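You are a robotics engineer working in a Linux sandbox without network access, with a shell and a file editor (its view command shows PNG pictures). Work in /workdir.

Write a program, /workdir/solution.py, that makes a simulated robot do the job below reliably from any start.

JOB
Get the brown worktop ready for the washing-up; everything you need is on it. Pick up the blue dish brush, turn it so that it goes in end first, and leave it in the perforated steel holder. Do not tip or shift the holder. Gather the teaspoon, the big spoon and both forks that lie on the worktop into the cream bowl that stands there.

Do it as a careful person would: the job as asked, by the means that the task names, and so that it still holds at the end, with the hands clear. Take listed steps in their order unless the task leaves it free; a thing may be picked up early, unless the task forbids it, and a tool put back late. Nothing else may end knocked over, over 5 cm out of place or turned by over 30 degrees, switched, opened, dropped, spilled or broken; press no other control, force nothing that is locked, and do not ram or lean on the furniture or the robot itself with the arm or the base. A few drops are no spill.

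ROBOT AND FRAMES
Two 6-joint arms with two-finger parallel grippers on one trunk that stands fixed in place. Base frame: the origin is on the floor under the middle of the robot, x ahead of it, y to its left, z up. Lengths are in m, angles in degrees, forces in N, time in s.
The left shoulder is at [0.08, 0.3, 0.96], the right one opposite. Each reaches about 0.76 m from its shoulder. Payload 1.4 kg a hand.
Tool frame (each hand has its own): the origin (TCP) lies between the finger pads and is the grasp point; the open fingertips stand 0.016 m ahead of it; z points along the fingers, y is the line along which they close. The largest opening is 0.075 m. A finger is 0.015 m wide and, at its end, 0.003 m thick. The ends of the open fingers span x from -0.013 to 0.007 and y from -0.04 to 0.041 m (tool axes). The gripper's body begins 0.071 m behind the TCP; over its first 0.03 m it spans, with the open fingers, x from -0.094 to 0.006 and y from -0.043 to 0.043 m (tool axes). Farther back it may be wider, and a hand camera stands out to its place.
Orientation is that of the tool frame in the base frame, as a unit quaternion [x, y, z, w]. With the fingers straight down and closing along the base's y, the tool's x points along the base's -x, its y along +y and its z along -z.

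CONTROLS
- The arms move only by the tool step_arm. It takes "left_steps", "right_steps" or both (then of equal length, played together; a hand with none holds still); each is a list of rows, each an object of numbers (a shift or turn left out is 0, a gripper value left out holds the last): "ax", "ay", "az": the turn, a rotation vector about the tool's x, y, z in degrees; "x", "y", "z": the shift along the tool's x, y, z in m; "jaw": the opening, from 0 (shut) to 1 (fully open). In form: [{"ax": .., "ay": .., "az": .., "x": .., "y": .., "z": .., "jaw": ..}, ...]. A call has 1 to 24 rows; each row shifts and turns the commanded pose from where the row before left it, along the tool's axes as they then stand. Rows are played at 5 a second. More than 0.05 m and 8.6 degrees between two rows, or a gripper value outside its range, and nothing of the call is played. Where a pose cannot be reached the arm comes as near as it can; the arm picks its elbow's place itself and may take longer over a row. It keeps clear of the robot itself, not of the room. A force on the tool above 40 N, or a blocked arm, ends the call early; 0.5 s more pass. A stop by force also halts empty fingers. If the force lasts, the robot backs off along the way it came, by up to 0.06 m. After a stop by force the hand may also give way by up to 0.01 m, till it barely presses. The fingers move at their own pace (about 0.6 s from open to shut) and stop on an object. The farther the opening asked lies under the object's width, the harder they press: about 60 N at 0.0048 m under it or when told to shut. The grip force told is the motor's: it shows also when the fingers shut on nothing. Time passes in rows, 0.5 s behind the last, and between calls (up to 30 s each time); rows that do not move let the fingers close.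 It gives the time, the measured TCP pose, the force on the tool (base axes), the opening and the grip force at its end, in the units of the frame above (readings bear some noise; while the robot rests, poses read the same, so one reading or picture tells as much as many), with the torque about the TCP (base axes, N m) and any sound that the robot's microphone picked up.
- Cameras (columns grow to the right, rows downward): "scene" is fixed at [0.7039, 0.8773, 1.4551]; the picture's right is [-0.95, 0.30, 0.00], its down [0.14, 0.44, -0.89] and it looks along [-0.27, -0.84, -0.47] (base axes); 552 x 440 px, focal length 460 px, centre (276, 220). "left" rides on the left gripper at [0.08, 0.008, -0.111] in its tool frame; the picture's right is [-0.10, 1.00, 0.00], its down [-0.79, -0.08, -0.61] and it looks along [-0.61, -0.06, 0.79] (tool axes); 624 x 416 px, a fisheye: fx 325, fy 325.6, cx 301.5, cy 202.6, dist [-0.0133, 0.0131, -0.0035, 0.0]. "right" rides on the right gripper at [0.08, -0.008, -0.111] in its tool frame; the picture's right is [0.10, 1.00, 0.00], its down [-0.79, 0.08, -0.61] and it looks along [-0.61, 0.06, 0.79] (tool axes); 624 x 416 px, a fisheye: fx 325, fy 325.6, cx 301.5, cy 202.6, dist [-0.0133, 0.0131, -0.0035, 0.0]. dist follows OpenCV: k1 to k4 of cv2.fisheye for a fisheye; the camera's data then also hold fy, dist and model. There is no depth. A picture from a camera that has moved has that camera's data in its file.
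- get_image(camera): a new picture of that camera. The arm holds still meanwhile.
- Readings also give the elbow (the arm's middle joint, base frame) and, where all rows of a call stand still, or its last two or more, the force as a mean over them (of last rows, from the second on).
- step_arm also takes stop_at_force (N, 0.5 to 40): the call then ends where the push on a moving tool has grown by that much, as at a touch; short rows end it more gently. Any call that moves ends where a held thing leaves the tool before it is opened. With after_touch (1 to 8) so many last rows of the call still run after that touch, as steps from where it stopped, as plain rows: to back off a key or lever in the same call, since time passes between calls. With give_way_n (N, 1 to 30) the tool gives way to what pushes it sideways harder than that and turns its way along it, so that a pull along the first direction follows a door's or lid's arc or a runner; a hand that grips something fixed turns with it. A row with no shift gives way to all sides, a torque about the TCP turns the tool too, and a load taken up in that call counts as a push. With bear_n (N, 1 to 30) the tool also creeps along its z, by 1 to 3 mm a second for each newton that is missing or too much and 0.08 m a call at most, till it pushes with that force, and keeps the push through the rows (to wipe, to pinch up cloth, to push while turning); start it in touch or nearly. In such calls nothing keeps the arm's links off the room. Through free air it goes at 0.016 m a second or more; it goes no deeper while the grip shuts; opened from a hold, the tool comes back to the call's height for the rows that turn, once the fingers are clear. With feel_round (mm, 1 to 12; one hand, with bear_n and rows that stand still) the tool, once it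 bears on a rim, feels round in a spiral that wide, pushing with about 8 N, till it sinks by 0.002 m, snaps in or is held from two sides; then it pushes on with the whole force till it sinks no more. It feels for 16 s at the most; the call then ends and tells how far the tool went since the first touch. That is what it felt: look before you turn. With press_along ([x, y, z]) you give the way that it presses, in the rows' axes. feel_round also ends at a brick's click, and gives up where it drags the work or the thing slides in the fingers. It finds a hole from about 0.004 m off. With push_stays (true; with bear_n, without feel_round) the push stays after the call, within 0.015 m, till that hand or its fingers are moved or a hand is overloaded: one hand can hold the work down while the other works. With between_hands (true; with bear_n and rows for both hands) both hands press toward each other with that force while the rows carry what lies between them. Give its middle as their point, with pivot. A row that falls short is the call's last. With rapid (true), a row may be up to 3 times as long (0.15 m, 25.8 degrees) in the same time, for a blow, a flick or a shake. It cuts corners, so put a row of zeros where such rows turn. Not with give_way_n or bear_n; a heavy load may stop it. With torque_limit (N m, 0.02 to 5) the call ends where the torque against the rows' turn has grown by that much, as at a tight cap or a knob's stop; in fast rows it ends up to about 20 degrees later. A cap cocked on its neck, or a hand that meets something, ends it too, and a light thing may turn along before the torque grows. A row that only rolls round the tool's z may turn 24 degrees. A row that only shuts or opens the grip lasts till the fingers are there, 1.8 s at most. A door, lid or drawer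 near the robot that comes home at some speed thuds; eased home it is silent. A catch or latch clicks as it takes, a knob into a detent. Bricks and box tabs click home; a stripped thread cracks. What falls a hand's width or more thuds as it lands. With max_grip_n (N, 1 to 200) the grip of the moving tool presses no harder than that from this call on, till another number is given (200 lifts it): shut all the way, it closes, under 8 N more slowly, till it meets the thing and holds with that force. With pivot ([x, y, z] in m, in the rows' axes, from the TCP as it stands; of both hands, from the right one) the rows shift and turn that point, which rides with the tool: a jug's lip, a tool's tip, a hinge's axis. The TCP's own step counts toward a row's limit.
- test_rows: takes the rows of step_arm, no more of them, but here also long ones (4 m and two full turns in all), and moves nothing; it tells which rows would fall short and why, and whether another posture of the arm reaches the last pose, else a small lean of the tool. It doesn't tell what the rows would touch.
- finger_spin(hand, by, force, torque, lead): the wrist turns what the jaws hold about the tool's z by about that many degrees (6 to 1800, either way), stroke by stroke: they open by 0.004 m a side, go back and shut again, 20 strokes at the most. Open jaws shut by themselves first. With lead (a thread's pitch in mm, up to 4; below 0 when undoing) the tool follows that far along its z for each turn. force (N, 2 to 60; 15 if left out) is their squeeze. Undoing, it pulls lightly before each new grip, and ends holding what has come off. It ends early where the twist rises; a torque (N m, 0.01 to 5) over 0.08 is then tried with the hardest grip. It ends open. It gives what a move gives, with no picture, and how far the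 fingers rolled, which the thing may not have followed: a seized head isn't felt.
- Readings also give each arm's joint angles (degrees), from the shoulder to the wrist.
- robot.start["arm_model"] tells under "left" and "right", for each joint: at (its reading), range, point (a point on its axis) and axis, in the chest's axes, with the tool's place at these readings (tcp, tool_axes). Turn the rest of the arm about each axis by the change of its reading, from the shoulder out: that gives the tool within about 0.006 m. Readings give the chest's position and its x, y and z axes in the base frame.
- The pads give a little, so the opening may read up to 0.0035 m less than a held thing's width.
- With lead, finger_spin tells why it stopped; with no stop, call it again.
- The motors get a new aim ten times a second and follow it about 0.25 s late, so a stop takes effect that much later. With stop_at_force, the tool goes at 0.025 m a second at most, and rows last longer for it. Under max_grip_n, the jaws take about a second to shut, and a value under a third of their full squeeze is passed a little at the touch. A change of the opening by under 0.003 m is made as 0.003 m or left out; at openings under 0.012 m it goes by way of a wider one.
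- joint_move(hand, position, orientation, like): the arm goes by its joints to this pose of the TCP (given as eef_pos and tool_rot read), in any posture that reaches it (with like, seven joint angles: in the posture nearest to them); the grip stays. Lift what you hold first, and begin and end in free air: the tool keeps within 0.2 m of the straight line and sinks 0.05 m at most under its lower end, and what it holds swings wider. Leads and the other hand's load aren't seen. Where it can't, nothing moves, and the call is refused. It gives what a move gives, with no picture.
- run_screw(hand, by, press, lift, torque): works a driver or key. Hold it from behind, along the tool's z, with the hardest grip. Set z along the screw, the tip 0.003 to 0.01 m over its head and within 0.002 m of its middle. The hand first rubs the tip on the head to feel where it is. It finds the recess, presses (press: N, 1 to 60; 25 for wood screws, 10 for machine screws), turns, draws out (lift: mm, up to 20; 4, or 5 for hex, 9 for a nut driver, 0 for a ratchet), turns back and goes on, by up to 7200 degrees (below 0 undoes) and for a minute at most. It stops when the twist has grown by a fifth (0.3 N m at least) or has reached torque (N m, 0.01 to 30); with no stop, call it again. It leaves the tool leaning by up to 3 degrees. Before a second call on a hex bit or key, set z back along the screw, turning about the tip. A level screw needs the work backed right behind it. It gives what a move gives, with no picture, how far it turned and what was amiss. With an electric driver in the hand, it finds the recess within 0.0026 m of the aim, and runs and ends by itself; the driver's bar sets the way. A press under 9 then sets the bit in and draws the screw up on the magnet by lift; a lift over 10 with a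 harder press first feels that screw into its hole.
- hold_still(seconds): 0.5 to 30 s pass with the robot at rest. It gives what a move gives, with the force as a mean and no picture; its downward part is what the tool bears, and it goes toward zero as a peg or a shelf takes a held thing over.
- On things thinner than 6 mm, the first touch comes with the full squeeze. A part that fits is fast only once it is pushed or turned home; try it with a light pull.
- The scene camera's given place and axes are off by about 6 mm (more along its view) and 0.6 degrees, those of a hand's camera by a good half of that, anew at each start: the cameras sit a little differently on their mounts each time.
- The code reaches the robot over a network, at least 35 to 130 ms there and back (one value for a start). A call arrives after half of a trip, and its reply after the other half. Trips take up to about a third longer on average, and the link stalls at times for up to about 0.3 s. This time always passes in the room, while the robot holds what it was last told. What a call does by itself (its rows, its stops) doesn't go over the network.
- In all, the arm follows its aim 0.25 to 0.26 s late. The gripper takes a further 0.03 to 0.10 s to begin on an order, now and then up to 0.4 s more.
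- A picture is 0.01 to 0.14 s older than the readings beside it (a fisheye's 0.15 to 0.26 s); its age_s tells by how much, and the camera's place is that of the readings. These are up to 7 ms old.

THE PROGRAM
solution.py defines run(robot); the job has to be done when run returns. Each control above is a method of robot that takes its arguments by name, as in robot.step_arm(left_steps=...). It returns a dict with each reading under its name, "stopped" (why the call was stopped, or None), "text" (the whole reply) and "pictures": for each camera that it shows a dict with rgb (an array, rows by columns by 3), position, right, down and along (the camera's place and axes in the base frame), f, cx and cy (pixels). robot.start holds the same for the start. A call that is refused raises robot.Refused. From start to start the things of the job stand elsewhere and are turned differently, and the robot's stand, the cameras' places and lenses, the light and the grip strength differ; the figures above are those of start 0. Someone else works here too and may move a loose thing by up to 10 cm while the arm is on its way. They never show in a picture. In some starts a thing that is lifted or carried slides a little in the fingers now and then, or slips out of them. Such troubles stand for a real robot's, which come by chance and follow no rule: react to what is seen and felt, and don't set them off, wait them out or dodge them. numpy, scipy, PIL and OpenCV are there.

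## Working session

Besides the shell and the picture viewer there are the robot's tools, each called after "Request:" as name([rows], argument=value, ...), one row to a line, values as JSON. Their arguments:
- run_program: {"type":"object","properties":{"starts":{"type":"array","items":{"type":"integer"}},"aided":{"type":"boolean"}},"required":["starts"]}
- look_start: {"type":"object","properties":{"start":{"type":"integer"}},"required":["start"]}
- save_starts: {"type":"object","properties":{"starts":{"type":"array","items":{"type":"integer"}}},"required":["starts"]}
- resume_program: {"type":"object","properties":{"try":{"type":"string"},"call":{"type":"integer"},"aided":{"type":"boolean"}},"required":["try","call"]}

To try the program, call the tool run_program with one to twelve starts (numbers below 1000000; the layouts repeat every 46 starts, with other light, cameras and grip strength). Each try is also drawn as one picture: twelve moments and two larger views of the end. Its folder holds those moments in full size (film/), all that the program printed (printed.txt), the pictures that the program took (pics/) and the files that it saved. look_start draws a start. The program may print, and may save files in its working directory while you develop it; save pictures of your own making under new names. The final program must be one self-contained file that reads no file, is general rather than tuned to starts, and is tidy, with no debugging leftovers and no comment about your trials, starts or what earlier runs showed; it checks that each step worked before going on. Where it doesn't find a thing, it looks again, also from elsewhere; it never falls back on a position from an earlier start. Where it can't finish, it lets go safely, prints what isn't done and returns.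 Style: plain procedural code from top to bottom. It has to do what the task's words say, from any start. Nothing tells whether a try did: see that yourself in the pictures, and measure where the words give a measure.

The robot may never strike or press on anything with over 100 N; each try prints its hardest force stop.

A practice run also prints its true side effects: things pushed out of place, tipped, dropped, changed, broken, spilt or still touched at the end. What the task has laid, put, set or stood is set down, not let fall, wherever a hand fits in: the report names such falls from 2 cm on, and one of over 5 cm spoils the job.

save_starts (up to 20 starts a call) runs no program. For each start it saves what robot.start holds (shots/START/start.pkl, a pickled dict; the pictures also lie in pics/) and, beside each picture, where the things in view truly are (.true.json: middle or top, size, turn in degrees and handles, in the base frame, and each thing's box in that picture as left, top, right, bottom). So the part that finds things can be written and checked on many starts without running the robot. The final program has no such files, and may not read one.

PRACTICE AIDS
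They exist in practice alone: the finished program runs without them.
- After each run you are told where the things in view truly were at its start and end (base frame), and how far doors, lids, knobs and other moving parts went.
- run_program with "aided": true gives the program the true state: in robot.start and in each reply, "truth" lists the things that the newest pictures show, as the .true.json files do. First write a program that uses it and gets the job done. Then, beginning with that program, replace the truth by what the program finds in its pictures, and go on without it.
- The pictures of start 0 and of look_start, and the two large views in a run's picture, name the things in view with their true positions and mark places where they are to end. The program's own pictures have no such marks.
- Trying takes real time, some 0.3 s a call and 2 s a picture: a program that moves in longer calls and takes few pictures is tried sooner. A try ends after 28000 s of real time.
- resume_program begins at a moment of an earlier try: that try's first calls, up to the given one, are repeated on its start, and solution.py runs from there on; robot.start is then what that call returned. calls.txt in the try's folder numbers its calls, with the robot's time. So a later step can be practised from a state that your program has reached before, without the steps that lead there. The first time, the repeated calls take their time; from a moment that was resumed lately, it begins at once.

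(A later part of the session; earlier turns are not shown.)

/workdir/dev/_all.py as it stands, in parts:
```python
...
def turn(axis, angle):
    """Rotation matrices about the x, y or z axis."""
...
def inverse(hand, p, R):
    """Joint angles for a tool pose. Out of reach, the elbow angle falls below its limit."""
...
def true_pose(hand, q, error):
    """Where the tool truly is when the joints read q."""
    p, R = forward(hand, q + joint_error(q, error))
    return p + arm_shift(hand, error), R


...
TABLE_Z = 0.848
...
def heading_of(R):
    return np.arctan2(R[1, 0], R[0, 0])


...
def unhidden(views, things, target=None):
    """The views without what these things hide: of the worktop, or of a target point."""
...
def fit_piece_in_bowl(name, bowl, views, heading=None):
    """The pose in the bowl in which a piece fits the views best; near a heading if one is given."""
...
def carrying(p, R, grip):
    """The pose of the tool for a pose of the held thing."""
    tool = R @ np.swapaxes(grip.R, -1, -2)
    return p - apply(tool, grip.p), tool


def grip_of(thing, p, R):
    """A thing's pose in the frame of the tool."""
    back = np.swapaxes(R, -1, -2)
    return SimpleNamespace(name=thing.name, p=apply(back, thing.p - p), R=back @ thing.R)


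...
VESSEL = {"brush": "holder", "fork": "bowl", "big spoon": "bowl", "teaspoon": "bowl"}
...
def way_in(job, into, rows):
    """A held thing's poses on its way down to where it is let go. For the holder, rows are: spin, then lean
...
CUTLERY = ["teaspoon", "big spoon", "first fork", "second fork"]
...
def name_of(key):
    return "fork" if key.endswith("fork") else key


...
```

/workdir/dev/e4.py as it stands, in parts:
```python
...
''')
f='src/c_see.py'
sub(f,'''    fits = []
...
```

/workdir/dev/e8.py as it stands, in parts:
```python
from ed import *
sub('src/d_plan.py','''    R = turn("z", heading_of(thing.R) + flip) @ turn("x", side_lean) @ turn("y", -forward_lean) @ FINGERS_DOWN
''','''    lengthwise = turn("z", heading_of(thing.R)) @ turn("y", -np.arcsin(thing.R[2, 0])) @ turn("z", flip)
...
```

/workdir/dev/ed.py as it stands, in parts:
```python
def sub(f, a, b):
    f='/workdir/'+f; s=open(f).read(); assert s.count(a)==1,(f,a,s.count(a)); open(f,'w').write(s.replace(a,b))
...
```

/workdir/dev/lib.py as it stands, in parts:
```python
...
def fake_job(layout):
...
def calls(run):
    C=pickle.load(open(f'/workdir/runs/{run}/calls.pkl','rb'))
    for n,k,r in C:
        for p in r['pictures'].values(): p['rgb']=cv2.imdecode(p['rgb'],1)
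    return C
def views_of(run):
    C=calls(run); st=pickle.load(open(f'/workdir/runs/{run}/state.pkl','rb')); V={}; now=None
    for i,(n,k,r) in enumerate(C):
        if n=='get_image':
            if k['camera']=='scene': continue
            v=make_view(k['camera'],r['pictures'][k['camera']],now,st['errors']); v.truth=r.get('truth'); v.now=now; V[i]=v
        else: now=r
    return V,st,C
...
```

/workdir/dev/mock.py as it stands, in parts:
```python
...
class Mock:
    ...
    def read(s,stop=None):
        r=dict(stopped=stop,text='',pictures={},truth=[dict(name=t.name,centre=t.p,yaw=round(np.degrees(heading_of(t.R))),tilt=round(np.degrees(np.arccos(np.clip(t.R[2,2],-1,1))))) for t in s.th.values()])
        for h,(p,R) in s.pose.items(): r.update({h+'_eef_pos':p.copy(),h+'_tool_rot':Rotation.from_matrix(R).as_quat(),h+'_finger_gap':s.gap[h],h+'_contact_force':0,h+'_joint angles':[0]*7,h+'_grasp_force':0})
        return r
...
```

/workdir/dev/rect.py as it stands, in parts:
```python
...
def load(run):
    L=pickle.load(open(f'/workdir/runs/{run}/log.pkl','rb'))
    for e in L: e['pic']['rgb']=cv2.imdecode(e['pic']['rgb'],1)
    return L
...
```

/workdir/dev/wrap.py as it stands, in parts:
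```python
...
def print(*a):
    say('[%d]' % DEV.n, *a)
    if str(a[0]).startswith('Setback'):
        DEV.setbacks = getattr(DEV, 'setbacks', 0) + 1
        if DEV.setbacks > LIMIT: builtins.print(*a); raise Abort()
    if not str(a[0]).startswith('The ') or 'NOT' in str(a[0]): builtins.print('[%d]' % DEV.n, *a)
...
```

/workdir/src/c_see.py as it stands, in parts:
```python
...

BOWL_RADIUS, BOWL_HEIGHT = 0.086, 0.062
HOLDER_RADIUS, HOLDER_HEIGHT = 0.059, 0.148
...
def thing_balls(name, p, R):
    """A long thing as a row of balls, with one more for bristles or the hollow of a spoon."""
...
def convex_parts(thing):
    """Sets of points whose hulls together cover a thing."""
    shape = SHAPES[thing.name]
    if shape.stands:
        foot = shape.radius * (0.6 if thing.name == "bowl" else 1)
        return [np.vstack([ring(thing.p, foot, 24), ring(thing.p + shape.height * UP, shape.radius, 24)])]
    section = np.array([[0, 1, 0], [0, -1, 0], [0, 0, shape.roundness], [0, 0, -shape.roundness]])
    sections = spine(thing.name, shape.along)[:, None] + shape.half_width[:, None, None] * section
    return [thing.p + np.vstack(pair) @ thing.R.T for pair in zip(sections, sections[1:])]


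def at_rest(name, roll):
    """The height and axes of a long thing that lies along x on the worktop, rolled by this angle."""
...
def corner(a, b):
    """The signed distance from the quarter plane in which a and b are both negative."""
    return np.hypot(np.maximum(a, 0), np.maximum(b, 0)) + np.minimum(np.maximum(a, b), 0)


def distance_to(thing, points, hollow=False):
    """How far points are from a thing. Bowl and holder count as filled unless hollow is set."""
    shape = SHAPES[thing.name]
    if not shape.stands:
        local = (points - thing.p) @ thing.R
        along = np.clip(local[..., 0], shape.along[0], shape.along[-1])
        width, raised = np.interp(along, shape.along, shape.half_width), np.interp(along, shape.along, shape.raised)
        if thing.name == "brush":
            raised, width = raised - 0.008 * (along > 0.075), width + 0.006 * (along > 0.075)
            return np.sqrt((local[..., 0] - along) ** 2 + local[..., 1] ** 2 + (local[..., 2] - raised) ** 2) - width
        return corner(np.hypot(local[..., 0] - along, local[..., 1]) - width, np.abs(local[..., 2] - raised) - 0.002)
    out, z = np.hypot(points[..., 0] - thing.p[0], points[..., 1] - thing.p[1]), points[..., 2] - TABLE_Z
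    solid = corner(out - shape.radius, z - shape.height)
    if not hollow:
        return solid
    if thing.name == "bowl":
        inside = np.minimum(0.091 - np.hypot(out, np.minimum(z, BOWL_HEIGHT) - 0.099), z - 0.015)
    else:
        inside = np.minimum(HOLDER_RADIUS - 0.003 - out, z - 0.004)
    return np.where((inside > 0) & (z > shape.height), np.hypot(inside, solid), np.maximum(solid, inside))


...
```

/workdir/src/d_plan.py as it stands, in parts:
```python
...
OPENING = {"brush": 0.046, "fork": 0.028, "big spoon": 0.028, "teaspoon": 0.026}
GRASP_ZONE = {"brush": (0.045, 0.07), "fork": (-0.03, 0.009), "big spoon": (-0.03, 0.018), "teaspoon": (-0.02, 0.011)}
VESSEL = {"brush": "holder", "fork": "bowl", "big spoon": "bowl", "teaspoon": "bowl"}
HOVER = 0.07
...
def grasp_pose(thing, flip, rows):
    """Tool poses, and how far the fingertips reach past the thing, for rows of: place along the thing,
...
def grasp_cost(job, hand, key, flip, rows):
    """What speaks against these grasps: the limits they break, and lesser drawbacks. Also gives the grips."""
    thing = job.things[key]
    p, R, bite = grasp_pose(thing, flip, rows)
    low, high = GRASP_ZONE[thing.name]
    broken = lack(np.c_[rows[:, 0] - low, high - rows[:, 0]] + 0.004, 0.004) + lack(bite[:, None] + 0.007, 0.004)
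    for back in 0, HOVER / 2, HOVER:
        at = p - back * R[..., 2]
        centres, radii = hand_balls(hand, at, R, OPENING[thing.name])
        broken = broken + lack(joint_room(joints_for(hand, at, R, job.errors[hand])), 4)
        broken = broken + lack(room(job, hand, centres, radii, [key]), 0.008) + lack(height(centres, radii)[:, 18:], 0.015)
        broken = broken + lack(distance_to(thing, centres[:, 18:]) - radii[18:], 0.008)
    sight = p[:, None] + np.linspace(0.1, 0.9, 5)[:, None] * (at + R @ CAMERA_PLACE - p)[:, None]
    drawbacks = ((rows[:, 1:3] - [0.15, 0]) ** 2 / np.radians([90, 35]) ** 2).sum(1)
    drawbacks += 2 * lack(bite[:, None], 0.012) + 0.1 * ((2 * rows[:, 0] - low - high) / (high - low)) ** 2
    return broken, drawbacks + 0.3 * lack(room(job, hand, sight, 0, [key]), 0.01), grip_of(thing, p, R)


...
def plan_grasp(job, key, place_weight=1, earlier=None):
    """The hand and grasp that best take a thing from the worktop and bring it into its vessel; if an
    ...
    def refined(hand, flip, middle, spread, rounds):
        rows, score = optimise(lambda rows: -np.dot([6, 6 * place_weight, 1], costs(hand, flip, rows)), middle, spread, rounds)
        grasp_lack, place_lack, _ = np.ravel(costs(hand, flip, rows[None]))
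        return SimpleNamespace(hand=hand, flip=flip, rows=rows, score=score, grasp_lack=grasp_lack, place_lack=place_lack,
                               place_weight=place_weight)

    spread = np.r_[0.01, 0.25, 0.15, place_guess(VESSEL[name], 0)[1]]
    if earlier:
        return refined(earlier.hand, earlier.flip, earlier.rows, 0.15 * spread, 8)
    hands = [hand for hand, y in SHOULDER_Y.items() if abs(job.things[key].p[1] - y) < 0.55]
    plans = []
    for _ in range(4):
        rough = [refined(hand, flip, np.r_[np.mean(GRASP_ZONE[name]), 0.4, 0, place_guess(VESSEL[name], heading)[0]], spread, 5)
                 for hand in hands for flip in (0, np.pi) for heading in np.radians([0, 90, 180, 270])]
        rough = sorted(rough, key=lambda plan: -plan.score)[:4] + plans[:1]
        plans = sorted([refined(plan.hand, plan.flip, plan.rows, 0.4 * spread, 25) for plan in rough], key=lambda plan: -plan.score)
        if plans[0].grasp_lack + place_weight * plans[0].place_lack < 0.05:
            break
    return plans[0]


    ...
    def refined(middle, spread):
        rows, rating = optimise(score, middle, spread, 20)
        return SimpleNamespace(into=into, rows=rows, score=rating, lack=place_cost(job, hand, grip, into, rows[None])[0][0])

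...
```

```bash
cd /workdir && tail -45 runs/018_start126/log.txt; cat dev/lib.py; cat dev/t_in3.py dev/t_plan5.py dev/ed.py; nproc
```

```text
   plan teaspoon right 3 [ 0.01  0.28 -0.    3.46  0.23 -0.02  0.01  0.    0.05] 0.0 0.0
   [139] teaspoon       0.96/1.00 at [ 418. -246.  857.] yaw 149 tilt 1
   [142] teaspoon       0.94/1.00 at [ 417. -246.  857.] yaw 149 tilt 1
   at grasp [ 0.27 -0.76  1.4 ] [-1.5, 0.9, 5.6]
   gap 0.0047 50.6 [-1.5, 0.2, 5.3]
   [150] bowl           0.95/0.67 at [544. -62.]
   place [ 3.58  0.23 -0.    0.01  0.    0.05] 0.0 0.005
   lowered [ 0.95 -1.46  3.42] [7.1, 4.8, 1.0]
   [157] let go         0.00/0.00 at [552. -59. 899.] yaw -155 tilt 13
   [166] teaspoon in    0.63/1.00 at [562. -60. 894.] yaw -155 tilt 13
   [166] teaspoon loose 0.23/0.86 at [384. 136. 855.] yaw -175 tilt 0
   [169] big spoon      0.85/1.00 at [ 468. -338.  860.] yaw 1 tilt 2
   plan big spoon right 0 [-0.    0.6  -0.    0.75  0.19 -0.04 -0.02 -0.02  0.06] 0.0 0.0
   [173] big spoon      0.92/0.69 at [ 463. -336.  860.] yaw 2 tilt 2
   [176] big spoon      0.86/0.67 at [ 461. -334.  861.] yaw 3 tilt 2
   at grasp [ 0.86  0.41 -0.49] [-6.7, -0.4, 3.1]
   gap 0.007 50.9 [-3.9, -0.4, 1.9]
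   [184] bowl           0.96/0.75 at [544. -63.]
   place [ 0.71  0.19 -0.05 -0.02 -0.01  0.06] 0.0 0.006
   lowered [ 1.01 -1.11  3.49] [6.5, 3.1, 2.1]
   [188] let go         0.00/0.00 at [526. -79. 911.] yaw 41 tilt 11
   [197] big spoon in   0.63/0.59 at [514. -79. 894.] yaw 44 tilt 21
   [197] big spoon loose 0.26/0.43 at [ 408. -159.  857.] yaw -141 tilt 0
   [202] first fork     0.81/1.00 at [513.  71. 860.] yaw 176 tilt 0
   plan first fork left 3 [ 0.    0.67  0.    2.48  0.17  0.06  0.02 -0.01  0.06] 0.0 0.0
   [206] first fork     0.83/1.00 at [520.  73. 860.] yaw 175 tilt 1
   [209] first fork     0.77/0.61 at [512.  76. 860.] yaw 177 tilt 0
   [209] bowl?          0.31/0.53 at [526. -61.]
   at grasp [-0.18 -1.54 -3.  ] [-5.3, 2.7, 1.6]
   gap 0.006 51.0 [-4.7, 2.1, 2.6]
   STOP call 214 stopped in row 6 (left hand): the held thing left the tool; the commanded pose is now the measured one
[214] Setback: the first fork isn't in the fingers.
   [223] first fork in  0.50/0.64 at [563. -59. 903.] yaw -179 tilt 10
   [223] fork loose     0.57/0.86 at [560.  37. 859.] yaw 177 tilt 2
   [226] first fork     0.67/1.00 at [562.  38. 858.] yaw 178 tilt 2
   plan first fork left 3 [ 0.01  0.12 -0.96  3.62  0.18  0.04  0.01  0.02  0.07] 1.35 0.0
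[226] Setback: the first fork can't be reached where it lies.
   [229] first fork     0.58/1.00 at [559.  38. 858.] yaw 178 tilt 2
   plan first fork left 3 [ 0.01  0.1  -0.94  3.31  0.16  0.07  0.02  0.01  0.07] 1.14 0.0
[229] Setback: the first fork can't be reached where it lies.
   [232] first fork     0.59/1.00 at [559.  34. 858.] yaw 178 tilt 2
   plan first fork left 3 [ 0.01  0.1  -0.96  3.13  0.11  0.19  0.02 -0.    0.07] 1.3 0.0
[232] Setback: the first fork can't be reached where it lies.
[232] aborted
[232] calls 232 real 912 s cpu 211
import sys, glob, time, pickle, json, os
sys.path.insert(0,'/workdir/dev')
from rect import load, truth_of, gamma
exec(compile(''.join(open(f).read() for f in sorted(glob.glob('/workdir/src/*.py'))),'/workdir/dev/_all.py','exec'))
open('/workdir/dev/_all.py','w').write(''.join(open(f).read() for f in sorted(glob.glob('/workdir/src/*.py'))))
np.set_printoptions(precision=2,suppress=True,linewidth=190)
RUNS=sorted(os.path.basename(d) for d in glob.glob('/workdir/runs/008_*'))
def show(ims,cols,name='a',scale=1):
    ims=list(ims)
    while len(ims)%cols: ims.append(ims[0]*0)
    m=np.vstack([np.hstack(ims[i:i+cols]) for i in range(0,len(ims),cols)])
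    if scale!=1: m=cv2.resize(m,None,fx=scale,fy=scale,interpolation=cv2.INTER_AREA if scale<1 else cv2.INTER_CUBIC)
    cv2.imwrite(f'/workdir/view/{name}.png',m[...,::-1] if m.ndim==3 else m)
def job_of(run,cache=True):
    f=f'/workdir/runs/{run}/job.pkl'
    L=load(run)
    job=SimpleNamespace(views=[],matches=[],errors={h:ERROR_USUAL.copy() for h in SHOULDER_Y})
    if cache and os.path.exists(f): return pickle.load(open(f,'rb'))
    for e in L:
        if e['cam']!='scene': add_view(job,make_view(e['cam'],e['pic'],e['now']))
    calibrate(job,[.05,.03,.02,.01,.01,.005,.005,.003,.003,.002,.002,.002])
    pickle.dump(job,open(f,'wb')); return job
def grid(z,res=.00133,x0=.3,x1=.85,y0=-.6,y1=.65):
    X,Y=np.meshgrid(np.arange(x1,x0,-res),np.arange(y1,y0,-res),indexing='ij'); return np.stack([X,Y,z+0*X],-1)
def corners(t):
    s=np.array(t['size'])/2; g=np.array([[a,b,c] for a in(-1,1) for b in(-1,1) for c in(-1,1)])*s
    return Rotation.from_euler('z',t['yaw'],degrees=True).apply(g)+t['centre']
def boxes(im,th,res=.00133):
    for t in th:
        c=corners(t)[[0,2,6,4]]; u=np.c_[(0.65-c[:,1])/res,(0.85-c[:,0])/res]
        cv2.polylines(im,[np.int32(u*16)],True,(0,255,0),1,cv2.LINE_AA,4)
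    return im
def ch(view,img,G): return cv2.remap(np.where(view.open[...,None],img,np.nan).astype(np.float32),project(view,G),None,cv2.INTER_LINEAR,borderValue=(np.nan,)*4)
NAMES={'dish brush':'brush','cutlery holder':'holder','spoon':'big spoon'}
def err(th,t):
    c=[x for x in th if NAMES.get(x['name'],x['name'])==t.name]; c=min(c,key=lambda x:np.linalg.norm(x['centre'][:2]-t.p[:2]))
    if SHAPES[t.name].stands: return np.r_[(t.p[:2]-c['centre'][:2])*1e3,0,0]
    Rt=turn('z',np.radians(c['yaw'])); d=(t.p-c['centre'])@Rt*1e3
    return np.r_[d,(np.degrees(np.arctan2(t.R[1,0],t.R[0,0]))-c['yaw']+180)%360-180]
def fake_job(layout):
    job=SimpleNamespace(errors={h:ERROR_USUAL.copy() for h in SHOULDER_Y},things={},grips={},now={})
    for h,m in (('left',1),('right',-1)):
        p,R=forward(h,np.radians([20*m,-12,88,80,0,0])); job.now.update({h+'_eef_pos':p,h+'_tool_rot':Rotation.from_matrix(R).as_quat(),h+'_finger_gap':0})
    S0=pickle.load(open('/workdir/shots/3/start.pkl','rb')); job.cameras={h:make_view(h,S0['pictures'][h],S0,job.errors) for h in SHOULDER_Y}; job.done=[]
    for t in truth_of(layout):
        n=NAMES.get(t['name'],t['name'])
        if n in SHAPES: job.things[n if n not in job.things else 'other fork']=SimpleNamespace(name=n,p=np.r_[t['centre'][:2],TABLE_Z if SHAPES[n].stands else t['centre'][2]],R=STANDING if SHAPES[n].stands else turn('z',np.radians(t['yaw'])))
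    return job
report=say=PEEK=FRIC=lambda *a:None
def calls(run):
    C=pickle.load(open(f'/workdir/runs/{run}/calls.pkl','rb'))
    for n,k,r in C:
        for p in r['pictures'].values(): p['rgb']=cv2.imdecode(p['rgb'],1)
    return C
def views_of(run):
    C=calls(run); st=pickle.load(open(f'/workdir/runs/{run}/state.pkl','rb')); V={}; now=None
    for i,(n,k,r) in enumerate(C):
        if n=='get_image':
            if k['camera']=='scene': continue
            v=make_view(k['camera'],r['pictures'][k['camera']],now,st['errors']); v.truth=r.get('truth'); v.now=now; V[i]=v
        else: now=r
    return V,st,C
def draw(v,t,col=(0,255,0),im=None):
    im=gamma(v.rgb).copy() if im is None else im
    P=outline_points(SHAPES[t.name],v,t.p[None],t.R)[0].reshape(2,-1,3).mean(0)
    for u in project(v,P): cv2.circle(im,np.int32(u),1,col,-1)
    return im
def truth_things(v):
    return [SimpleNamespace(name=n,p=np.r_[t['centre'][:2],TABLE_Z if SHAPES[n].stands else t['centre'][2]],R=STANDING if SHAPES[n].stands else turn('z',np.radians(t['yaw'])),tilt=t['tilt']) for t in v.truth if 'centre' in t and t['centre'][2]>.8 for n in [NAMES.get(t['name'],t['name'])] if n in SHAPES]
from lib import *
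ims=[]
for a in sys.argv[1:]:
    run,n,c=a.split(':'); n=int(n); V,st,C=views_of(run)
    R=[(k,t,th,d) for m,k,t,th,d in st['reports'] if m==n]; vs=[V[i] for i in sorted(V) if i<=n][-int(c):]; th=R[-1][2]
    for v in vs:
        im=gamma(v.rgb).copy()
        for key in R[-1][3]: draw(v,th[key],(255,255,0),im)
        for k,t,_,_ in R:
            if k.endswith(' in') or k.endswith('loose'): draw(v,t,(0,255,0) if k.endswith(' in') else (255,0,0),im)
        cc=project(v,th['bowl'].p+[0,0,.03]).astype(int); x=np.clip(cc[0]-150,0,624-300); y=np.clip(cc[1]-150,0,116)
        ims.append(im[y:y+300,x:x+300].copy())
show(ims,3,scale=1.5)
from lib import *
for l in list(range(46))[int(sys.argv[1]):int(sys.argv[2])]:
    if l==28: continue
    job=fake_job(l); plan=plan_grasp(job,'brush'); h=plan.hand; H=job.things['holder']
    (p,),(R,),_=grasp_pose(job.things['brush'],plan.flip,plan.rows[None]); g=grip_of(job.things.pop('brush'),p,R); r=plan.rows[4:]
    tp,tR=carrying(*[x[0] for x in way_in(job,'holder',r[None])[-1]],g); a=np.arctan2(r[6],r[5])
    s=f'{l:2d} x{H.p[0]:.2f} {plan.grasp_lack:.1f} {plan.place_lack:.1f} lean {np.degrees(plan.rows[1]):3.0f} dir {np.degrees(a):4.0f} by {np.hypot(*r[5:7]):.2f} off {np.degrees(np.arccos(unit(r[5:7])@unit(tR[:2,2]))):3.0f} |'
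    p,R=leaning_brush(H,np.array([a])); job.things['brush']=SimpleNamespace(name='brush',p=p[0],R=R[0])
    for key in ('teaspoon','big spoon','fork','other fork')*(len(sys.argv)>3):
        plan=plan_grasp(job,key); s+=f' {plan.hand[0]} {plan.grasp_lack:.1f} {plan.place_lack:.1f} {np.degrees(plan.rows[1]):3.0f}/{np.degrees(plan.rows[2]):3.0f} |'; job.things.pop(key)
    print(s.replace('0.0 ','- '))
def sub(f, a, b):
    f='/workdir/'+f; s=open(f).read(); assert s.count(a)==1,(f,a,s.count(a)); open(f,'w').write(s.replace(a,b))
def between(f, a, b, new):
    f='/workdir/'+f; s=open(f).read(); i=s.index(a); j=s.index(b,i) if b else len(s); open(f,'w').write(s[:i]+new+s[j:])
2
```

```bash
cd /workdir && cat dev/mock.py; ls runs | tr '\n' ' '; ls shots | tr '\n' ' '
```

```text
"""Kinematic stand-in: smoke tests of the job's logic. usage: mock.py layout [events]; events: slip:KEY:N move:KEY:dx:dy miss:KEY slide:KEY"""
import sys,os,pickle; sys.path.insert(0,'/workdir/dev')
from rect import truth_of
os.makedirs(f'/tmp/mock{sys.argv[1]}',exist_ok=True); os.chdir(f'/tmp/mock{sys.argv[1]}')
exec(compile(open('/workdir/solution.py').read(),'/workdir/solution.py','exec'))
FRICTION*=0; S0=pickle.load(open('/workdir/shots/3/start.pkl','rb')); NM={'dish brush':'brush','cutlery holder':'holder','spoon':'big spoon'}
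rng=np.random.default_rng(1); TEX=cv2.GaussianBlur(rng.random((800,800)).astype('f'),(0,0),2); TEX=1+(TEX-.5)*4
class Mock:
    class Refused(Exception): pass
    def __init__(s,l,ev):
        s.ev=[e.split(':') for e in ev]; s.th={}; s.held=None; s.gap=dict(left=.075,right=.075); s.pose={}; s.cam={}; s.count=0
        for t in truth_of(l):
            n=NM.get(t['name'],t['name'])
            if n in SHAPES: s.th[n if n not in s.th else 'fork2']=SimpleNamespace(name=n,p=np.r_[t['centre'][:2],TABLE_Z if SHAPES[n].stands else t['centre'][2]],R=STANDING if SHAPES[n].stands else turn('z',np.radians(t['yaw'])))
        for h in s.gap:
            s.pose[h]=[np.array(S0[h+'_eef_pos']),Rotation.from_quat(S0[h+'_tool_rot']).as_matrix()]; v=s.cam[h]=make_view(h,S0['pictures'][h],S0,dict(left=ERROR_USUAL,right=ERROR_USUAL))
            v.rays=sight_lines(v,np.stack(np.meshgrid(np.arange(624.),np.arange(416.)),-1).reshape(-1,2))
        s.start=s.read(); s.start['pictures']={h:s.pic(h) for h in s.gap}
    def true(s,h): return true_pose(h,inverse(h,*s.pose[h]),ERROR_USUAL)
    def read(s,stop=None):
        r=dict(stopped=stop,text='',pictures={},truth=[dict(name=t.name,centre=t.p,yaw=round(np.degrees(heading_of(t.R))),tilt=round(np.degrees(np.arccos(np.clip(t.R[2,2],-1,1))))) for t in s.th.values()])
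        for h,(p,R) in s.pose.items(): r.update({h+'_eef_pos':p.copy(),h+'_tool_rot':Rotation.from_matrix(R).as_quat(),h+'_finger_gap':s.gap[h],h+'_contact_force':0,h+'_joint angles':[0]*7,h+'_grasp_force':0})
        return r
    def pic(s,h):
        v=s.cam[h]; p,R=s.true(h); v.place,v.axes=p+R@v.mount_place,R@v.mount_axes; d=v.rays@v.axes.T
        hit=v.place+d*((TABLE_Z-v.place[2])/np.minimum(d[:,2],-1e-3))[:,None]; m=np.float32(hit[:,:2]*500+400).reshape(416,624,2)
        im=np.uint8(np.clip(cv2.remap(TEX,m,None,1,borderValue=1)[...,None]*[70,45,43],0,255))
        for t in sorted(s.th.values(),key=lambda t:(t.name!='bowl',-np.linalg.norm(t.p-v.place))):
            sh=SHAPES[t.name]; ring=turn('z',np.linspace(0,6.28,40))@[1,0,0]
            if sh.stands: parts=[t.p+np.vstack([ring*sh.radius*(.6 if t.name=='bowl' else 1),ring*sh.radius+sh.height*UP])]; col=(200,190,160) if t.name!='holder' else (130,130,135)
            else:
                P=spine(t.name,sh.along); ring=turn('x',np.linspace(0,6.28,12))@[0,1,0]*[1,1,sh.roundness]; col=(30,50,170) if t.name=='brush' else (85,90,100)
                parts=[t.p+np.vstack([P[i]+ring*sh.half_width[i],P[i+1]+ring*sh.half_width[i+1]])@t.R.T for i in range(len(P)-1)]
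            for q in parts:
                if (unit(q-v.place)@v.axes[:,2]).min()>0: cv2.fillConvexPoly(im,cv2.convexHull(np.int32(project(v,q)*16)),col,cv2.LINE_AA,4)
        p,R=s.pose[h]; A=R@v.mount_axes
        return dict(S0['pictures'][h],rgb=im,position=p+R@v.mount_place,right=A[:,0],down=A[:,1],along=A[:,2])
    def drop(s,roll=0):
        h,k,g=s.held; s.held=None; t=s.th[k]; H,B=s.th['holder'],s.th['bowl']; end=t.p-.125*t.R[:,0]
        if k=='brush' and np.linalg.norm((end-H.p)[:2])<.07: (t.p,),(t.R,)=leaning_brush(H,np.array([heading_of(t.R)]))
        elif np.linalg.norm((t.p-B.p)[:2])<.06:
            for _ in range(9): c,r=thing_balls(t.name,t.p,t.R); t.p=t.p-UP*(distance_to(B,c,True)-r).min()
        else: z,R=at_rest(t.name,roll); t.p=np.r_[t.p[:2],z]; t.R=turn('z',heading_of(t.R))@R
    def step_arm(s,**k):
        (h,rows),=[(n[:-6],v) for n,v in k.items()]; assert len(rows)<=24
        for r in rows:
            p,R=s.pose[h]; d=np.array([r.get(a,0) for a in 'xyz']); w=np.radians([r.get('a'+a,0) for a in 'xyz']); assert np.linalg.norm(d)<.05 and np.linalg.norm(w)<.15
            s.pose[h]=[p+R@d,R@rotation(w)]; p,R=s.true(h)
            if 'jaw' in r:
                if s.held and s.held[0]==h and r['jaw']>.1: s.drop()
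                s.gap[h]=r['jaw']*.075
                for key,t in s.th.items():
                    if r['jaw']==0 and not SHAPES[t.name].stands and distance_to(t,np.array([p,p+.01*R[:,2]])).min()<.009:
                        if ['miss',key] in s.ev: s.ev.remove(['miss',key]); continue
                        s.held=(h,key,grip_of(t,p+.005*UP,R)); s.gap[h]=.017 if key=='brush' else .005; s.count=0
            for e in list(s.ev):
                if e[0]=='move' and np.linalg.norm(p-s.th[e[1]].p)<float((e+[.12])[4]): s.th[e[1]].p=s.th[e[1]].p+[float(e[2]),float(e[3]),0]; s.ev.remove(e); print('EVENT',e)
            if s.held and s.held[0]==h:
                _,key,g=s.held; s.count+=1; s.th[key].p,s.th[key].R=carried(p,R,g)
                for e in list(s.ev):
                    if e[1]==key and e[0]=='slide' and s.count==10: g.p=turn('y',float(e[2]))@g.p+[.012,0,0]; g.R=turn('y',float(e[2]))@g.R; s.ev.remove(e); print('EVENT',e)
                    if e[1]==key and e[0]=='slip' and s.count==int(e[2]): s.drop(np.pi); s.gap[h]=0; s.ev.remove(e); print('EVENT',e); return s.read('the thing left the tool')
        return s.read()
    def joint_move(s,**k): return s.read()
    def hold_still(s,seconds): return s.read()
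    def get_image(s,camera): return dict(s.read(),pictures={camera:s.pic(camera)})
M=Mock(int(sys.argv[1]),sys.argv[2:]); run(M)
print({k:int(1e3*np.linalg.norm((t.p-M.th[VESSEL[t.name]].p)[:2])) for k,t in M.th.items() if t.name in VESSEL})
002_start1 005_start0 006_start16 006_start2 006_start9 007_start20 007_start7 008_start46 008_start47 008_start49 008_start54 008_start55 008_start58 008_start59 008_start64 008_start68 008_start69 008_start76 008_start77 009_start1 009_start3 010_start0 010_start1 010_start3 010_start5 011_start0 011_start1 011_start3 012_start0 012_start1 012_start3 013_start50 013_start52 013_start53 013_start56 013_start57 013_start60 013_start61 013_start63 014_start17 014_start18 014_start2 014_start23 014_start32 014_start4 014_start52 014_start53 015_start10 015_start13 015_start7 016_start53 017_start53 018_start113 018_start114 018_start115 018_start116 018_start118 018_start122 018_start126 018_start127 018_start135 018_start92 018_start94 0 1 10 11 12 13 14 15 16 17 18 19 2 20 21 22 23 24 25 26 27 29 3 30 31 32 33 34 35 36 37 38 39 4 40 41 42 43 44 45 5 6 7 8 9 
```

```bash
cd /workdir/dev && cat t_sep.py par.sh && python3 - <<'E'
from ed import *
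sub('src/c_see.py','''    solid = corner(out - shape.radius, z - shape.height)
    if not hollow:
        return solid
    if thing.name == "bowl":
        inside = np.minimum(0.091 - np.hypot(out, np.minimum(z, BOWL_HEIGHT) - 0.099), z - 0.015)
    else:
        inside = np.minimum(HOLDER_RADIUS - 0.003 - out, z - 0.004)
    return''','''    solid = corner(out - shape.radius, z - shape.height)
    if thing.name == "bowl":
        solid = np.maximum(solid, 0.82 * (out - BOWL_FOOT) - 0.57 * z)
        inside = np.minimum(0.091 - np.hypot(out, np.minimum(z, BOWL_HEIGHT) - 0.099), z - 0.015)
    else:
        inside = np.minimum(HOLDER_RADIUS - 0.003 - out, z - 0.004)
    if not hollow:
        return solid
    return''')
sub('src/c_see.py','BOWL_RADIUS, BOWL_HEIGHT = 0.086, 0.062','BOWL_RADIUS, BOWL_FOOT, BOWL_HEIGHT = 0.086, 0.05, 0.062')
sub('src/c_see.py','foot = shape.radius * (0.6 if thing.name == "bowl" else 1)','foot = BOWL_FOOT if thing.name == "bowl" else shape.radius')
sub('src/d_plan.py','''GRASP_ZONE = {"brush": (0.045, 0.07), "fork": (-0.03, 0.009), "big spoon": (-0.03, 0.018), "teaspoon": (-0.02, 0.011)}
''','''# Where along a thing it may be taken: from, best at, and up to.
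GRASP_ZONE = {"brush": (0.045, 0.058, 0.07), "fork": (-0.085, -0.01, 0.009), "big spoon": (-0.082, -0.006, 0.018),
              "teaspoon": (-0.06, -0.004, 0.011)}
''')
sub('src/d_plan.py','    low, high = GRASP_ZONE[thing.name]\n','    low, best, high = GRASP_ZONE[thing.name]\n')
sub('src/d_plan.py','0.1 * ((2 * rows[:, 0] - low - high) / (high - low)) ** 2','0.1 * ((rows[:, 0] - best) / (high - best)) ** 2')
sub('src/d_plan.py','''    plans = []
    for _ in range(4):
        rough = [refined(hand, flip, np.r_[np.mean(GRASP_ZONE[name]), 0.4, 0,''','''    (low, best, _), plans = GRASP_ZONE[name], []
    for along in best, low + 0.01, best, (low + best) / 2:
        rough = [refined(hand, flip, np.r_[along, 0.4, 0,''')
E
cat > t_near.py <<'E'
from lib import *
# pieces lying against the bowl: can they be reached?
rng=np.random.default_rng(int(sys.argv[1]))
for i in range(int(sys.argv[2])):
    l=int(rng.choice([x for x in range(46) if x!=28])); job=fake_job(l); key=rng.choice(['fork','big spoon','teaspoon']); B=job.things['bowl']
    job.things.pop('brush')
    for _ in range(500):
        a=rng.uniform(-np.pi,np.pi); r=rng.uniform(.07,.11); yaw=a+np.pi/2*rng.choice([-1,1])+rng.normal(0,.35); z,R=at_rest(key,rng.choice([0,np.pi]))
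        t=SimpleNamespace(name=key,p=np.r_[B.p[:2]+r*np.array([np.cos(a),np.sin(a)]),z],R=turn('z',yaw)@R); c,rad=thing_balls(key,t.p,t.R)
        if all((distance_to(o,c)-rad).min()>0 for k,o in job.things.items() if k!=key) and .34<c[:,0].min() and c[:,0].max()<.78: break
    job.things[key]=t; t0=time.time(); plan=plan_grasp(job,key)
    if plan.grasp_lack>.3: plan=plan_grasp(job,key,.02)
    bite=grasp_pose(t,plan.flip,plan.rows[None])[2][0]
    print(f'{l:2d} {key:9s} up{t.R[2,2]:2.0f} r{r*1e3:3.0f} a{np.degrees(a):4.0f} | {plan.hand[0]} along {plan.rows[0]*1e3:4.0f} lean {np.degrees(plan.rows[1]):3.0f}/{np.degrees(plan.rows[2]):3.0f} bite {bite*1e3:4.1f} lack {plan.grasp_lack:.2f} {plan.place_lack:.2f} w{plan.place_weight} {time.time()-t0:.0f}s',flush=True)
E
(python3 t_near.py 1 14 > /tmp/a.txt &  python3 t_near.py 2 14 > /tmp/b.txt; wait); cat /tmp/a.txt /tmp/b.txt
```

```text
import glob,re,numpy as np
good=[];bad=[];fin=[]
for d in sorted(glob.glob('/workdir/runs/01[348]_*')):
    try: L=open(d+'/log.txt').read().split('\n')
    except Exception: continue
    state=None;inside=None
    for l in L:
        if 'let go' in l: state='put'
        if "isn't in the fingers" in l: state='slip'
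        m=re.search(r'\[(\d+)\] (teaspoon|big spoon|first fork|second fork|fork) (in|loose) +([\d.-]+)/([\d.]+) at \[(.*?)\]',l)
        if not m: continue
        if m[3]=='in': inside=float(m[4]); continue
        rec=(inside,float(m[4]),float(m[5]),d[14:],m[1],m[6])
        (good if state=='put' else bad if state=='slip' else fin).append(rec); inside=None; state=None
print('put: in fits',np.percentile([g[0] for g in good if g[0]],[0,2,10,50]),'n',len(good))
print('false loose',sorted([g[1:] for g in good+fin],reverse=True)[:8])
print('slips',[b[:3] for b in bad])
export OMP_NUM_THREADS=1 OPENBLAS_NUM_THREADS=1
(python3 $1 $2 $3 > /tmp/o1 2>&1 & python3 $1 $3 $4 > /tmp/o2 2>&1; wait); cat /tmp/o1 /tmp/o2
21 big spoon up-1 r 76 a 162 | r along  -59 lean   9/-12 bite -2.5 lack 0.00 0.01 w1 9s
40 big spoon up-1 r 86 a 118 | l along  -52 lean   6/-17 bite -3.8 lack 0.04 0.00 w1 4s
39 teaspoon  up-1 r 83 a  14 | l along  -60 lean  -5/ -0 bite -1.4 lack 0.00 0.00 w1 8s
 5 big spoon up 1 r 86 a-132 | r along   18 lean   6/ 52 bite  0.5 lack 0.04 0.00 w1 4s
 0 teaspoon  up 1 r 92 a  81 | l along   11 lean   2/-44 bite -1.2 lack 0.03 0.00 w1 4s
14 teaspoon  up-1 r 75 a   6 | l along  -60 lean -19/  0 bite -3.6 lack 0.11 0.00 w1 18s
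16 big spoon up-1 r 96 a-158 | r along   18 lean -38/  0 bite -3.4 lack 0.14 0.00 w1 18s
37 fork      up-1 r 90 a 122 | l along  -66 lean  14/-15 bite -4.1 lack 0.08 0.00 w1 18s
 2 fork      up-1 r 79 a -79 | l along  -84 lean  14/ -7 bite -3.7 lack 0.04 0.00 w1 14s
44 teaspoon  up-1 r 89 a-126 | r along  -59 lean   8/ -6 bite -1.3 lack 0.01 0.00 w1 15s
25 big spoon up-1 r 97 a-171 | l along  -28 lean   7/ 13 bite -2.3 lack 0.00 0.00 w1 4s
20 teaspoon  up-1 r 73 a 119 | l along  -61 lean  -1/-29 bite -9.2 lack 3.42 0.00 w0.02 37s
 6 big spoon up 1 r 98 a -66 | r along  -47 lean  46/  0 bite  0.5 lack 0.01 0.00 w1 4s
22 fork      up 1 r 87 a -86 | l along  -77 lean  37/  0 bite -2.7 lack 0.01 0.00 w1 4s
38 fork      up 1 r103 a -73 | r along    9 lean  46/  4 bite  6.3 lack 0.00 0.00 w1 4s
37 teaspoon  up 1 r 72 a-112 | r along  -60 lean -40/  0 bite -4.7 lack 0.44 0.00 w0.02 35s
13 big spoon up-1 r109 a  48 | l along  -70 lean  32/ -5 bite -3.8 lack 0.07 0.00 w1 18s
 1 fork      up 1 r107 a -65 | l along  -34 lean  16/  0 bite  4.1 lack 0.00 0.00 w1 4s
32 fork      up 1 r 96 a 126 | l along  -61 lean  36/ -0 bite -1.1 lack 0.01 0.00 w1 4s
36 big spoon up 1 r 79 a   8 | l along  -82 lean  35/-15 bite -7.8 lack 2.57 0.00 w0.02 37s
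23 teaspoon  up-1 r106 a -16 | r along   11 lean -43/  0 bite -5.0 lack 0.49 0.00 w0.02 37s
32 teaspoon  up 1 r101 a  33 | l along   11 lean  47/-12 bite  2.3 lack 0.01 0.00 w1 4s
45 fork      up 1 r 94 a-115 | r along  -44 lean  -4/ 19 bite -1.1 lack 0.01 0.00 w1 4s
39 teaspoon  up-1 r107 a   1 | l along   11 lean -32/-10 bite -5.8 lack 0.70 0.00 w0.02 36s
40 big spoon up 1 r109 a   2 | l along   19 lean  55/-33 bite -0.1 lack 8.22 0.00 w0.02 37s
45 big spoon up-1 r 82 a-165 | r along  -82 lean -18/  4 bite -4.3 lack 0.23 0.00 w1 19s
 3 fork      up-1 r 70 a -73 | l along  -85 lean  -0/ 15 bite -4.1 lack 0.08 0.00 w1 18s
22 teaspoon  up 1 r 83 a -19 | l along  -60 lean -26/-16 bite -7.0 lack 1.38 0.00 w0.02 36s
```

```bash
cd /workdir/dev && cat > t_ref.py <<'E'
from lib import *
RS=sorted(os.path.basename(d) for d in glob.glob('/workdir/runs/018_*'))[int(sys.argv[1]):int(sys.argv[2])]
def refit_fit(name,th,done,vs,heading=None):
    vs=unhidden(vs,[th['brush']] if 'brush' in done else [])
    for o in done:
        if o!='brush': vs=unhidden(vs,[fit_piece_in_bowl(name_of(o),th['bowl'],vs,heading_of(th[o].R))])
    return fit_piece_in_bowl(name,th['bowl'],vs,heading).fit
for run in RS:
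    V,st,C=views_of(run); s=run[4:]+' '
    R=[r for r in st['reports'] if r[1].endswith(' in') and not r[1].startswith('brush')]
    for j,(n,k,t,th,done) in enumerate(R):
        key=k[:-3]; vs=[V[i] for i in sorted(V) if i<=n][-2:]
        true_old=fit_piece_in_bowl(name_of(key),th['bowl'],unhidden(vs,[th[o] for o in done])).fit
        true_new=refit_fit(name_of(key),th,done,vs)
        s+=f'| T {true_old:.2f}>{true_new:.2f} '
        if key!='second fork':
            th=dict(th); th[key]=t; d2=done+[key]; nxt=name_of(CUTLERY[CUTLERY.index(key)+1])
            s+=f'F {fit_piece_in_bowl(nxt,th["bowl"],unhidden(vs,[th[o] for o in d2])).fit:.2f}>{refit_fit(nxt,th,d2,vs):.2f} '
    print(s,flush=True)
E
time bash par.sh t_ref.py 0 6 11
```

```text
start113 | T 0.66>0.64 F 0.31>0.26 | T 0.53>0.56 F 0.44>0.30 | T 0.63>0.66 F 0.21>0.38 | T 0.52>0.48 
start114 | T 0.31>0.31 F 0.24>0.24 | T 0.52>0.51 F 0.41>0.42 | T 0.54>0.54 F 0.40>0.49 | T 0.59>0.55 
start115 | T 0.44>0.45 F 0.34>0.35 | T 0.59>0.57 F 0.38>0.39 | T 0.71>0.70 F 0.39>0.38 | T 0.37>0.49 
start116 | T 0.57>0.52 F 0.36>0.37 | T 0.53>0.53 F 0.42>0.34 | T 0.68>0.69 F 0.51>0.32 | T 0.48>0.44 
start118 | T 0.50>0.52 F 0.41>0.44 | T 0.61>0.56 F 0.51>0.51 | T 0.58>0.47 F 0.39>0.35 | T 0.59>0.53 
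start122 | T 0.48>0.49 F 0.32>0.35 | T 0.58>0.61 F 0.33>0.29 | T 0.62>0.60 F 0.40>0.35 | T 0.46>0.46 
start126 | T 0.65>0.63 F 0.39>0.28 | T 0.62>0.58 F 0.56>0.32 | T 0.50>0.38 F 0.31>0.32 
start127 | T 0.52>0.41 F 0.35>0.34 | T 0.53>0.55 F 0.41>0.53 | T 0.41>0.45 F 0.41>0.43 | T 0.48>0.49 
start135 | T 0.63>0.59 F 0.29>0.27 | T 0.67>0.63 F 0.46>0.35 | T 0.61>0.61 F 0.47>0.36 | T 0.46>0.50 
start92 | T 0.66>0.66 F 0.23>0.25 | T 0.48>0.51 F 0.35>0.35 | T 0.57>0.57 F 0.40>0.39 | T 0.61>0.54 
start94 | T 0.39>0.38 F 0.32>0.32 | T 0.52>0.46 F 0.47>0.40 | T 0.56>0.49 F 0.46>0.42 | T 0.66>0.53 
real	1m4.279s
user	1m52.657s
sys	0m1.236s
```

```bash
cd /workdir/dev && git -C /workdir status >/dev/null 2>&1; grep -n "BOWL_FOOT\|GRASP_ZONE" ../src/*.py | cut -c1-150; cat > t_land.py <<'E'
from lib import *
import re
for d in sorted(glob.glob('/workdir/runs/01[348]_*')):
    try: L=open(d+'/log.txt').read()
    except Exception: continue
    S=[(int(m[1]),m[2]) for m in re.finditer(r"STOP call (\d+) .*?\((left|right) hand\): the held thing left",L)]
    if not S: continue
    C=pickle.load(open(d+'/calls.pkl','rb')); st=pickle.load(open(d+'/state.pkl','rb'))
    for n,h in S:
        r=C[n][2]; p=true_pose(h,inverse(h,np.array(r[h+'_eef_pos']),Rotation.from_quat(r[h+'_tool_rot']).as_matrix()),st['errors'][h])[0]
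        nx=[x for x in st['reports'] if x[0]>n and x[1].endswith('loose')]
        if not nx: continue
        _,k,t,th,_=nx[0]; v=th[VESSEL[t.name]]
        print(d[14:],k,'fit %.2f'%t.fit,'tool-vessel %.0f'%(1e3*np.linalg.norm((p-v.p)[:2])),'landed-vessel %.0f'%(1e3*np.linalg.norm((t.p-v.p)[:2])),'tool-landed %.0f'%(1e3*np.linalg.norm((t.p-p)[:2])),'z %.0f'%(1e3*(p[2]-TABLE_Z)))
E
python3 t_land.py
```

```text
../src/c_see.py:5:BOWL_RADIUS, BOWL_FOOT, BOWL_HEIGHT = 0.086, 0.05, 0.062
../src/c_see.py:80:        foot = BOWL_FOOT if thing.name == "bowl" else shape.radius
../src/c_see.py:136:        solid = np.maximum(solid, 0.82 * (out - BOWL_FOOT) - 0.57 * z)
../src/d_plan.py:117:GRASP_ZONE = {"brush": (0.045, 0.058, 0.07), "fork": (-0.085, -0.01, 0.009), "big spoon": (-0.082, -0.006, 0.018),
../src/d_plan.py:142:    low, best, high = GRASP_ZONE[thing.name]
../src/d_plan.py:234:    (low, best, _), plans = GRASP_ZONE[name], []
013_start50 fork loose fit 0.87 tool-vessel 392 landed-vessel 393 tool-landed 4 z 57
014_start17 teaspoon loose fit 0.45 tool-vessel 204 landed-vessel 189 tool-landed 16 z 51
014_start17 fork loose fit 0.81 tool-vessel 263 landed-vessel 293 tool-landed 34 z 81
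014_start23 teaspoon loose fit 0.82 tool-vessel 44 landed-vessel 143 tool-landed 107 z 126
014_start32 fork loose fit 0.87 tool-vessel 113 landed-vessel 125 tool-landed 13 z 92
018_start126 teaspoon loose fit 0.76 tool-vessel 225 landed-vessel 225 tool-landed 11 z 47
018_start126 fork loose fit 0.57 tool-vessel 73 landed-vessel 93 tool-landed 30 z 121
```

```bash
cd /workdir/dev && grep -h "loose" ../runs/01[348]_*/log.txt | awk '{split($0,a,"loose"); split(a[2],b,"/"); if (b[1]+0>0.44) print}' | cut -c1-150 | head -20; cat > t_flip.py <<'E'
from lib import *
for l in map(int,sys.argv[1:]):
  for key in ('fork','teaspoon'):
    job=fake_job(l); job.things.pop('brush'); t=job.things[key]; z,R=at_rest(key,np.pi); t.p[2]=z; t.R=t.R@R
    plan=plan_grasp(job,key); (p,),(R,),b=grasp_pose(t,plan.flip,plan.rows[None]); g=grip_of(t,p,R)
    tp,tR=carrying(*[x[0] for x in way_in(job,'bowl',plan.rows[None,3:])[-1]],g)
    print(l,key,plan.hand,plan.rows,'bite',b*1e3,round(plan.grasp_lack,2),round(plan.place_lack,2),'tool z',tR[:,2],'y',tR[:,1])
E
python3 t_flip.py 3 9
```

```text
   [232] fork loose     0.87/1.00 at [538. 434. 860.] yaw -101 tilt 1 err [-3. -5.  1.] true -101.0/0
   [301] fork loose     0.73/1.00 at [542. 228. 858.] yaw 122 tilt 0 err [-3. -0. -1.] true 122.0/0
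   [178] big spoon loose 0.46/0.19 at [562.  43. 857.] yaw -8 tilt 0 err [ 88. 143. -42.] true 55.0/21
   [266] fork loose     0.75/1.00 at [552.  46. 852.] yaw 9 tilt 1 err [-1.  0. -7.] true 9.0/0
   [221] fork loose     0.88/1.00 at [624. -19. 857.] yaw -71 tilt 1 err [-1. -2. -2.] true -71.0/0
   [135] teaspoon loose 0.45/1.00 at [ 435. -192.  855.] yaw -137 tilt 1 err [-1. -0. -0.] true -136.0/5
   [265] fork loose     0.81/1.00 at [615. 251. 854.] yaw 145 tilt 0 err [-2. -1. -5.] true 145.0/0
   [103] brush loose    0.87/0.94 at [ 529. -320.  873.] yaw 174 tilt 0 err [-8.  4.  5.] true 173.0/4
   [181] brush loose    0.91/0.91 at [ 522. -321.  870.] yaw 174 tilt 0 err [-7.  3.  2.] true 173.0/4
   [241] brush loose    0.60/0.87 at [535. -75. 872.] yaw -118 tilt 1 err [-13.   8.   4.] true -117.0/0
   [135] brush loose    0.89/0.98 at [ 543. -228.  864.] yaw -16 tilt 1 err [-5. -2. -4.] true -16.0/0
   [224] teaspoon loose 0.82/1.00 at [ 524. -232.  850.] yaw 153 tilt 1 err [-1. -5. -5.] true 155.0/2
   [247] fork loose     0.87/0.94 at [524.  64. 861.] yaw -3 tilt 1 err [-3.  0.  2.] true -3.0/0
   [140] teaspoon loose 0.73/1.00 at [ 434. -228.  856.] yaw 120 tilt 1 err [-6.  3.  1.] true 122.0/5
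   [248] teaspoon loose 0.54/0.65 at [333.   9. 852.] yaw -90 tilt 170
   [248] fork loose     0.49/0.64 at [331. -15. 859.] yaw -91 tilt 0
   [248] fork loose     0.49/0.64 at [331. -15. 859.] yaw -91 tilt 0
   [106] brush loose    0.47/0.36 at [ 724. -556.  868.] yaw 141 tilt 0
   [213] fork loose     0.45/0.60 at [374.  -7. 859.] yaw 92 tilt 0
   [132] teaspoon loose 0.76/1.00 at [ 416. -244.  857.] yaw 147 tilt 1
3 fork left [-0.03  0.85  0.    2.36  0.23  1.52 -0.02 -0.05  0.11] bite [-5.14] 0.29 0.0 tool z [ 0.98 -0.05  0.2 ] y [-0.2   0.13  0.97]
3 teaspoon right [-0.04 -0.01  0.19  2.43  0.14  1.71  0.01 -0.01  0.08] bite [-2.9] 0.0 0.0 tool z [ 0.66  0.68 -0.32] y [-0.11 -0.33 -0.94]
9 fork left [-0.01  0.1   0.32  3.75  0.22 -1.3   0.01  0.02  0.1 ] bite [-4.34] 0.12 0.0 tool z [ 0.65 -0.76 -0.02] y [ 0.15  0.16 -0.98]
9 teaspoon right [-0.01  0.15  0.12  6.26  0.22 -1.46 -0.02 -0.    0.1 ] bite [-1.15] 0.0 0.0 tool z [-0.12  0.99  0.03] y [-0.22 -0.   -0.98]
```

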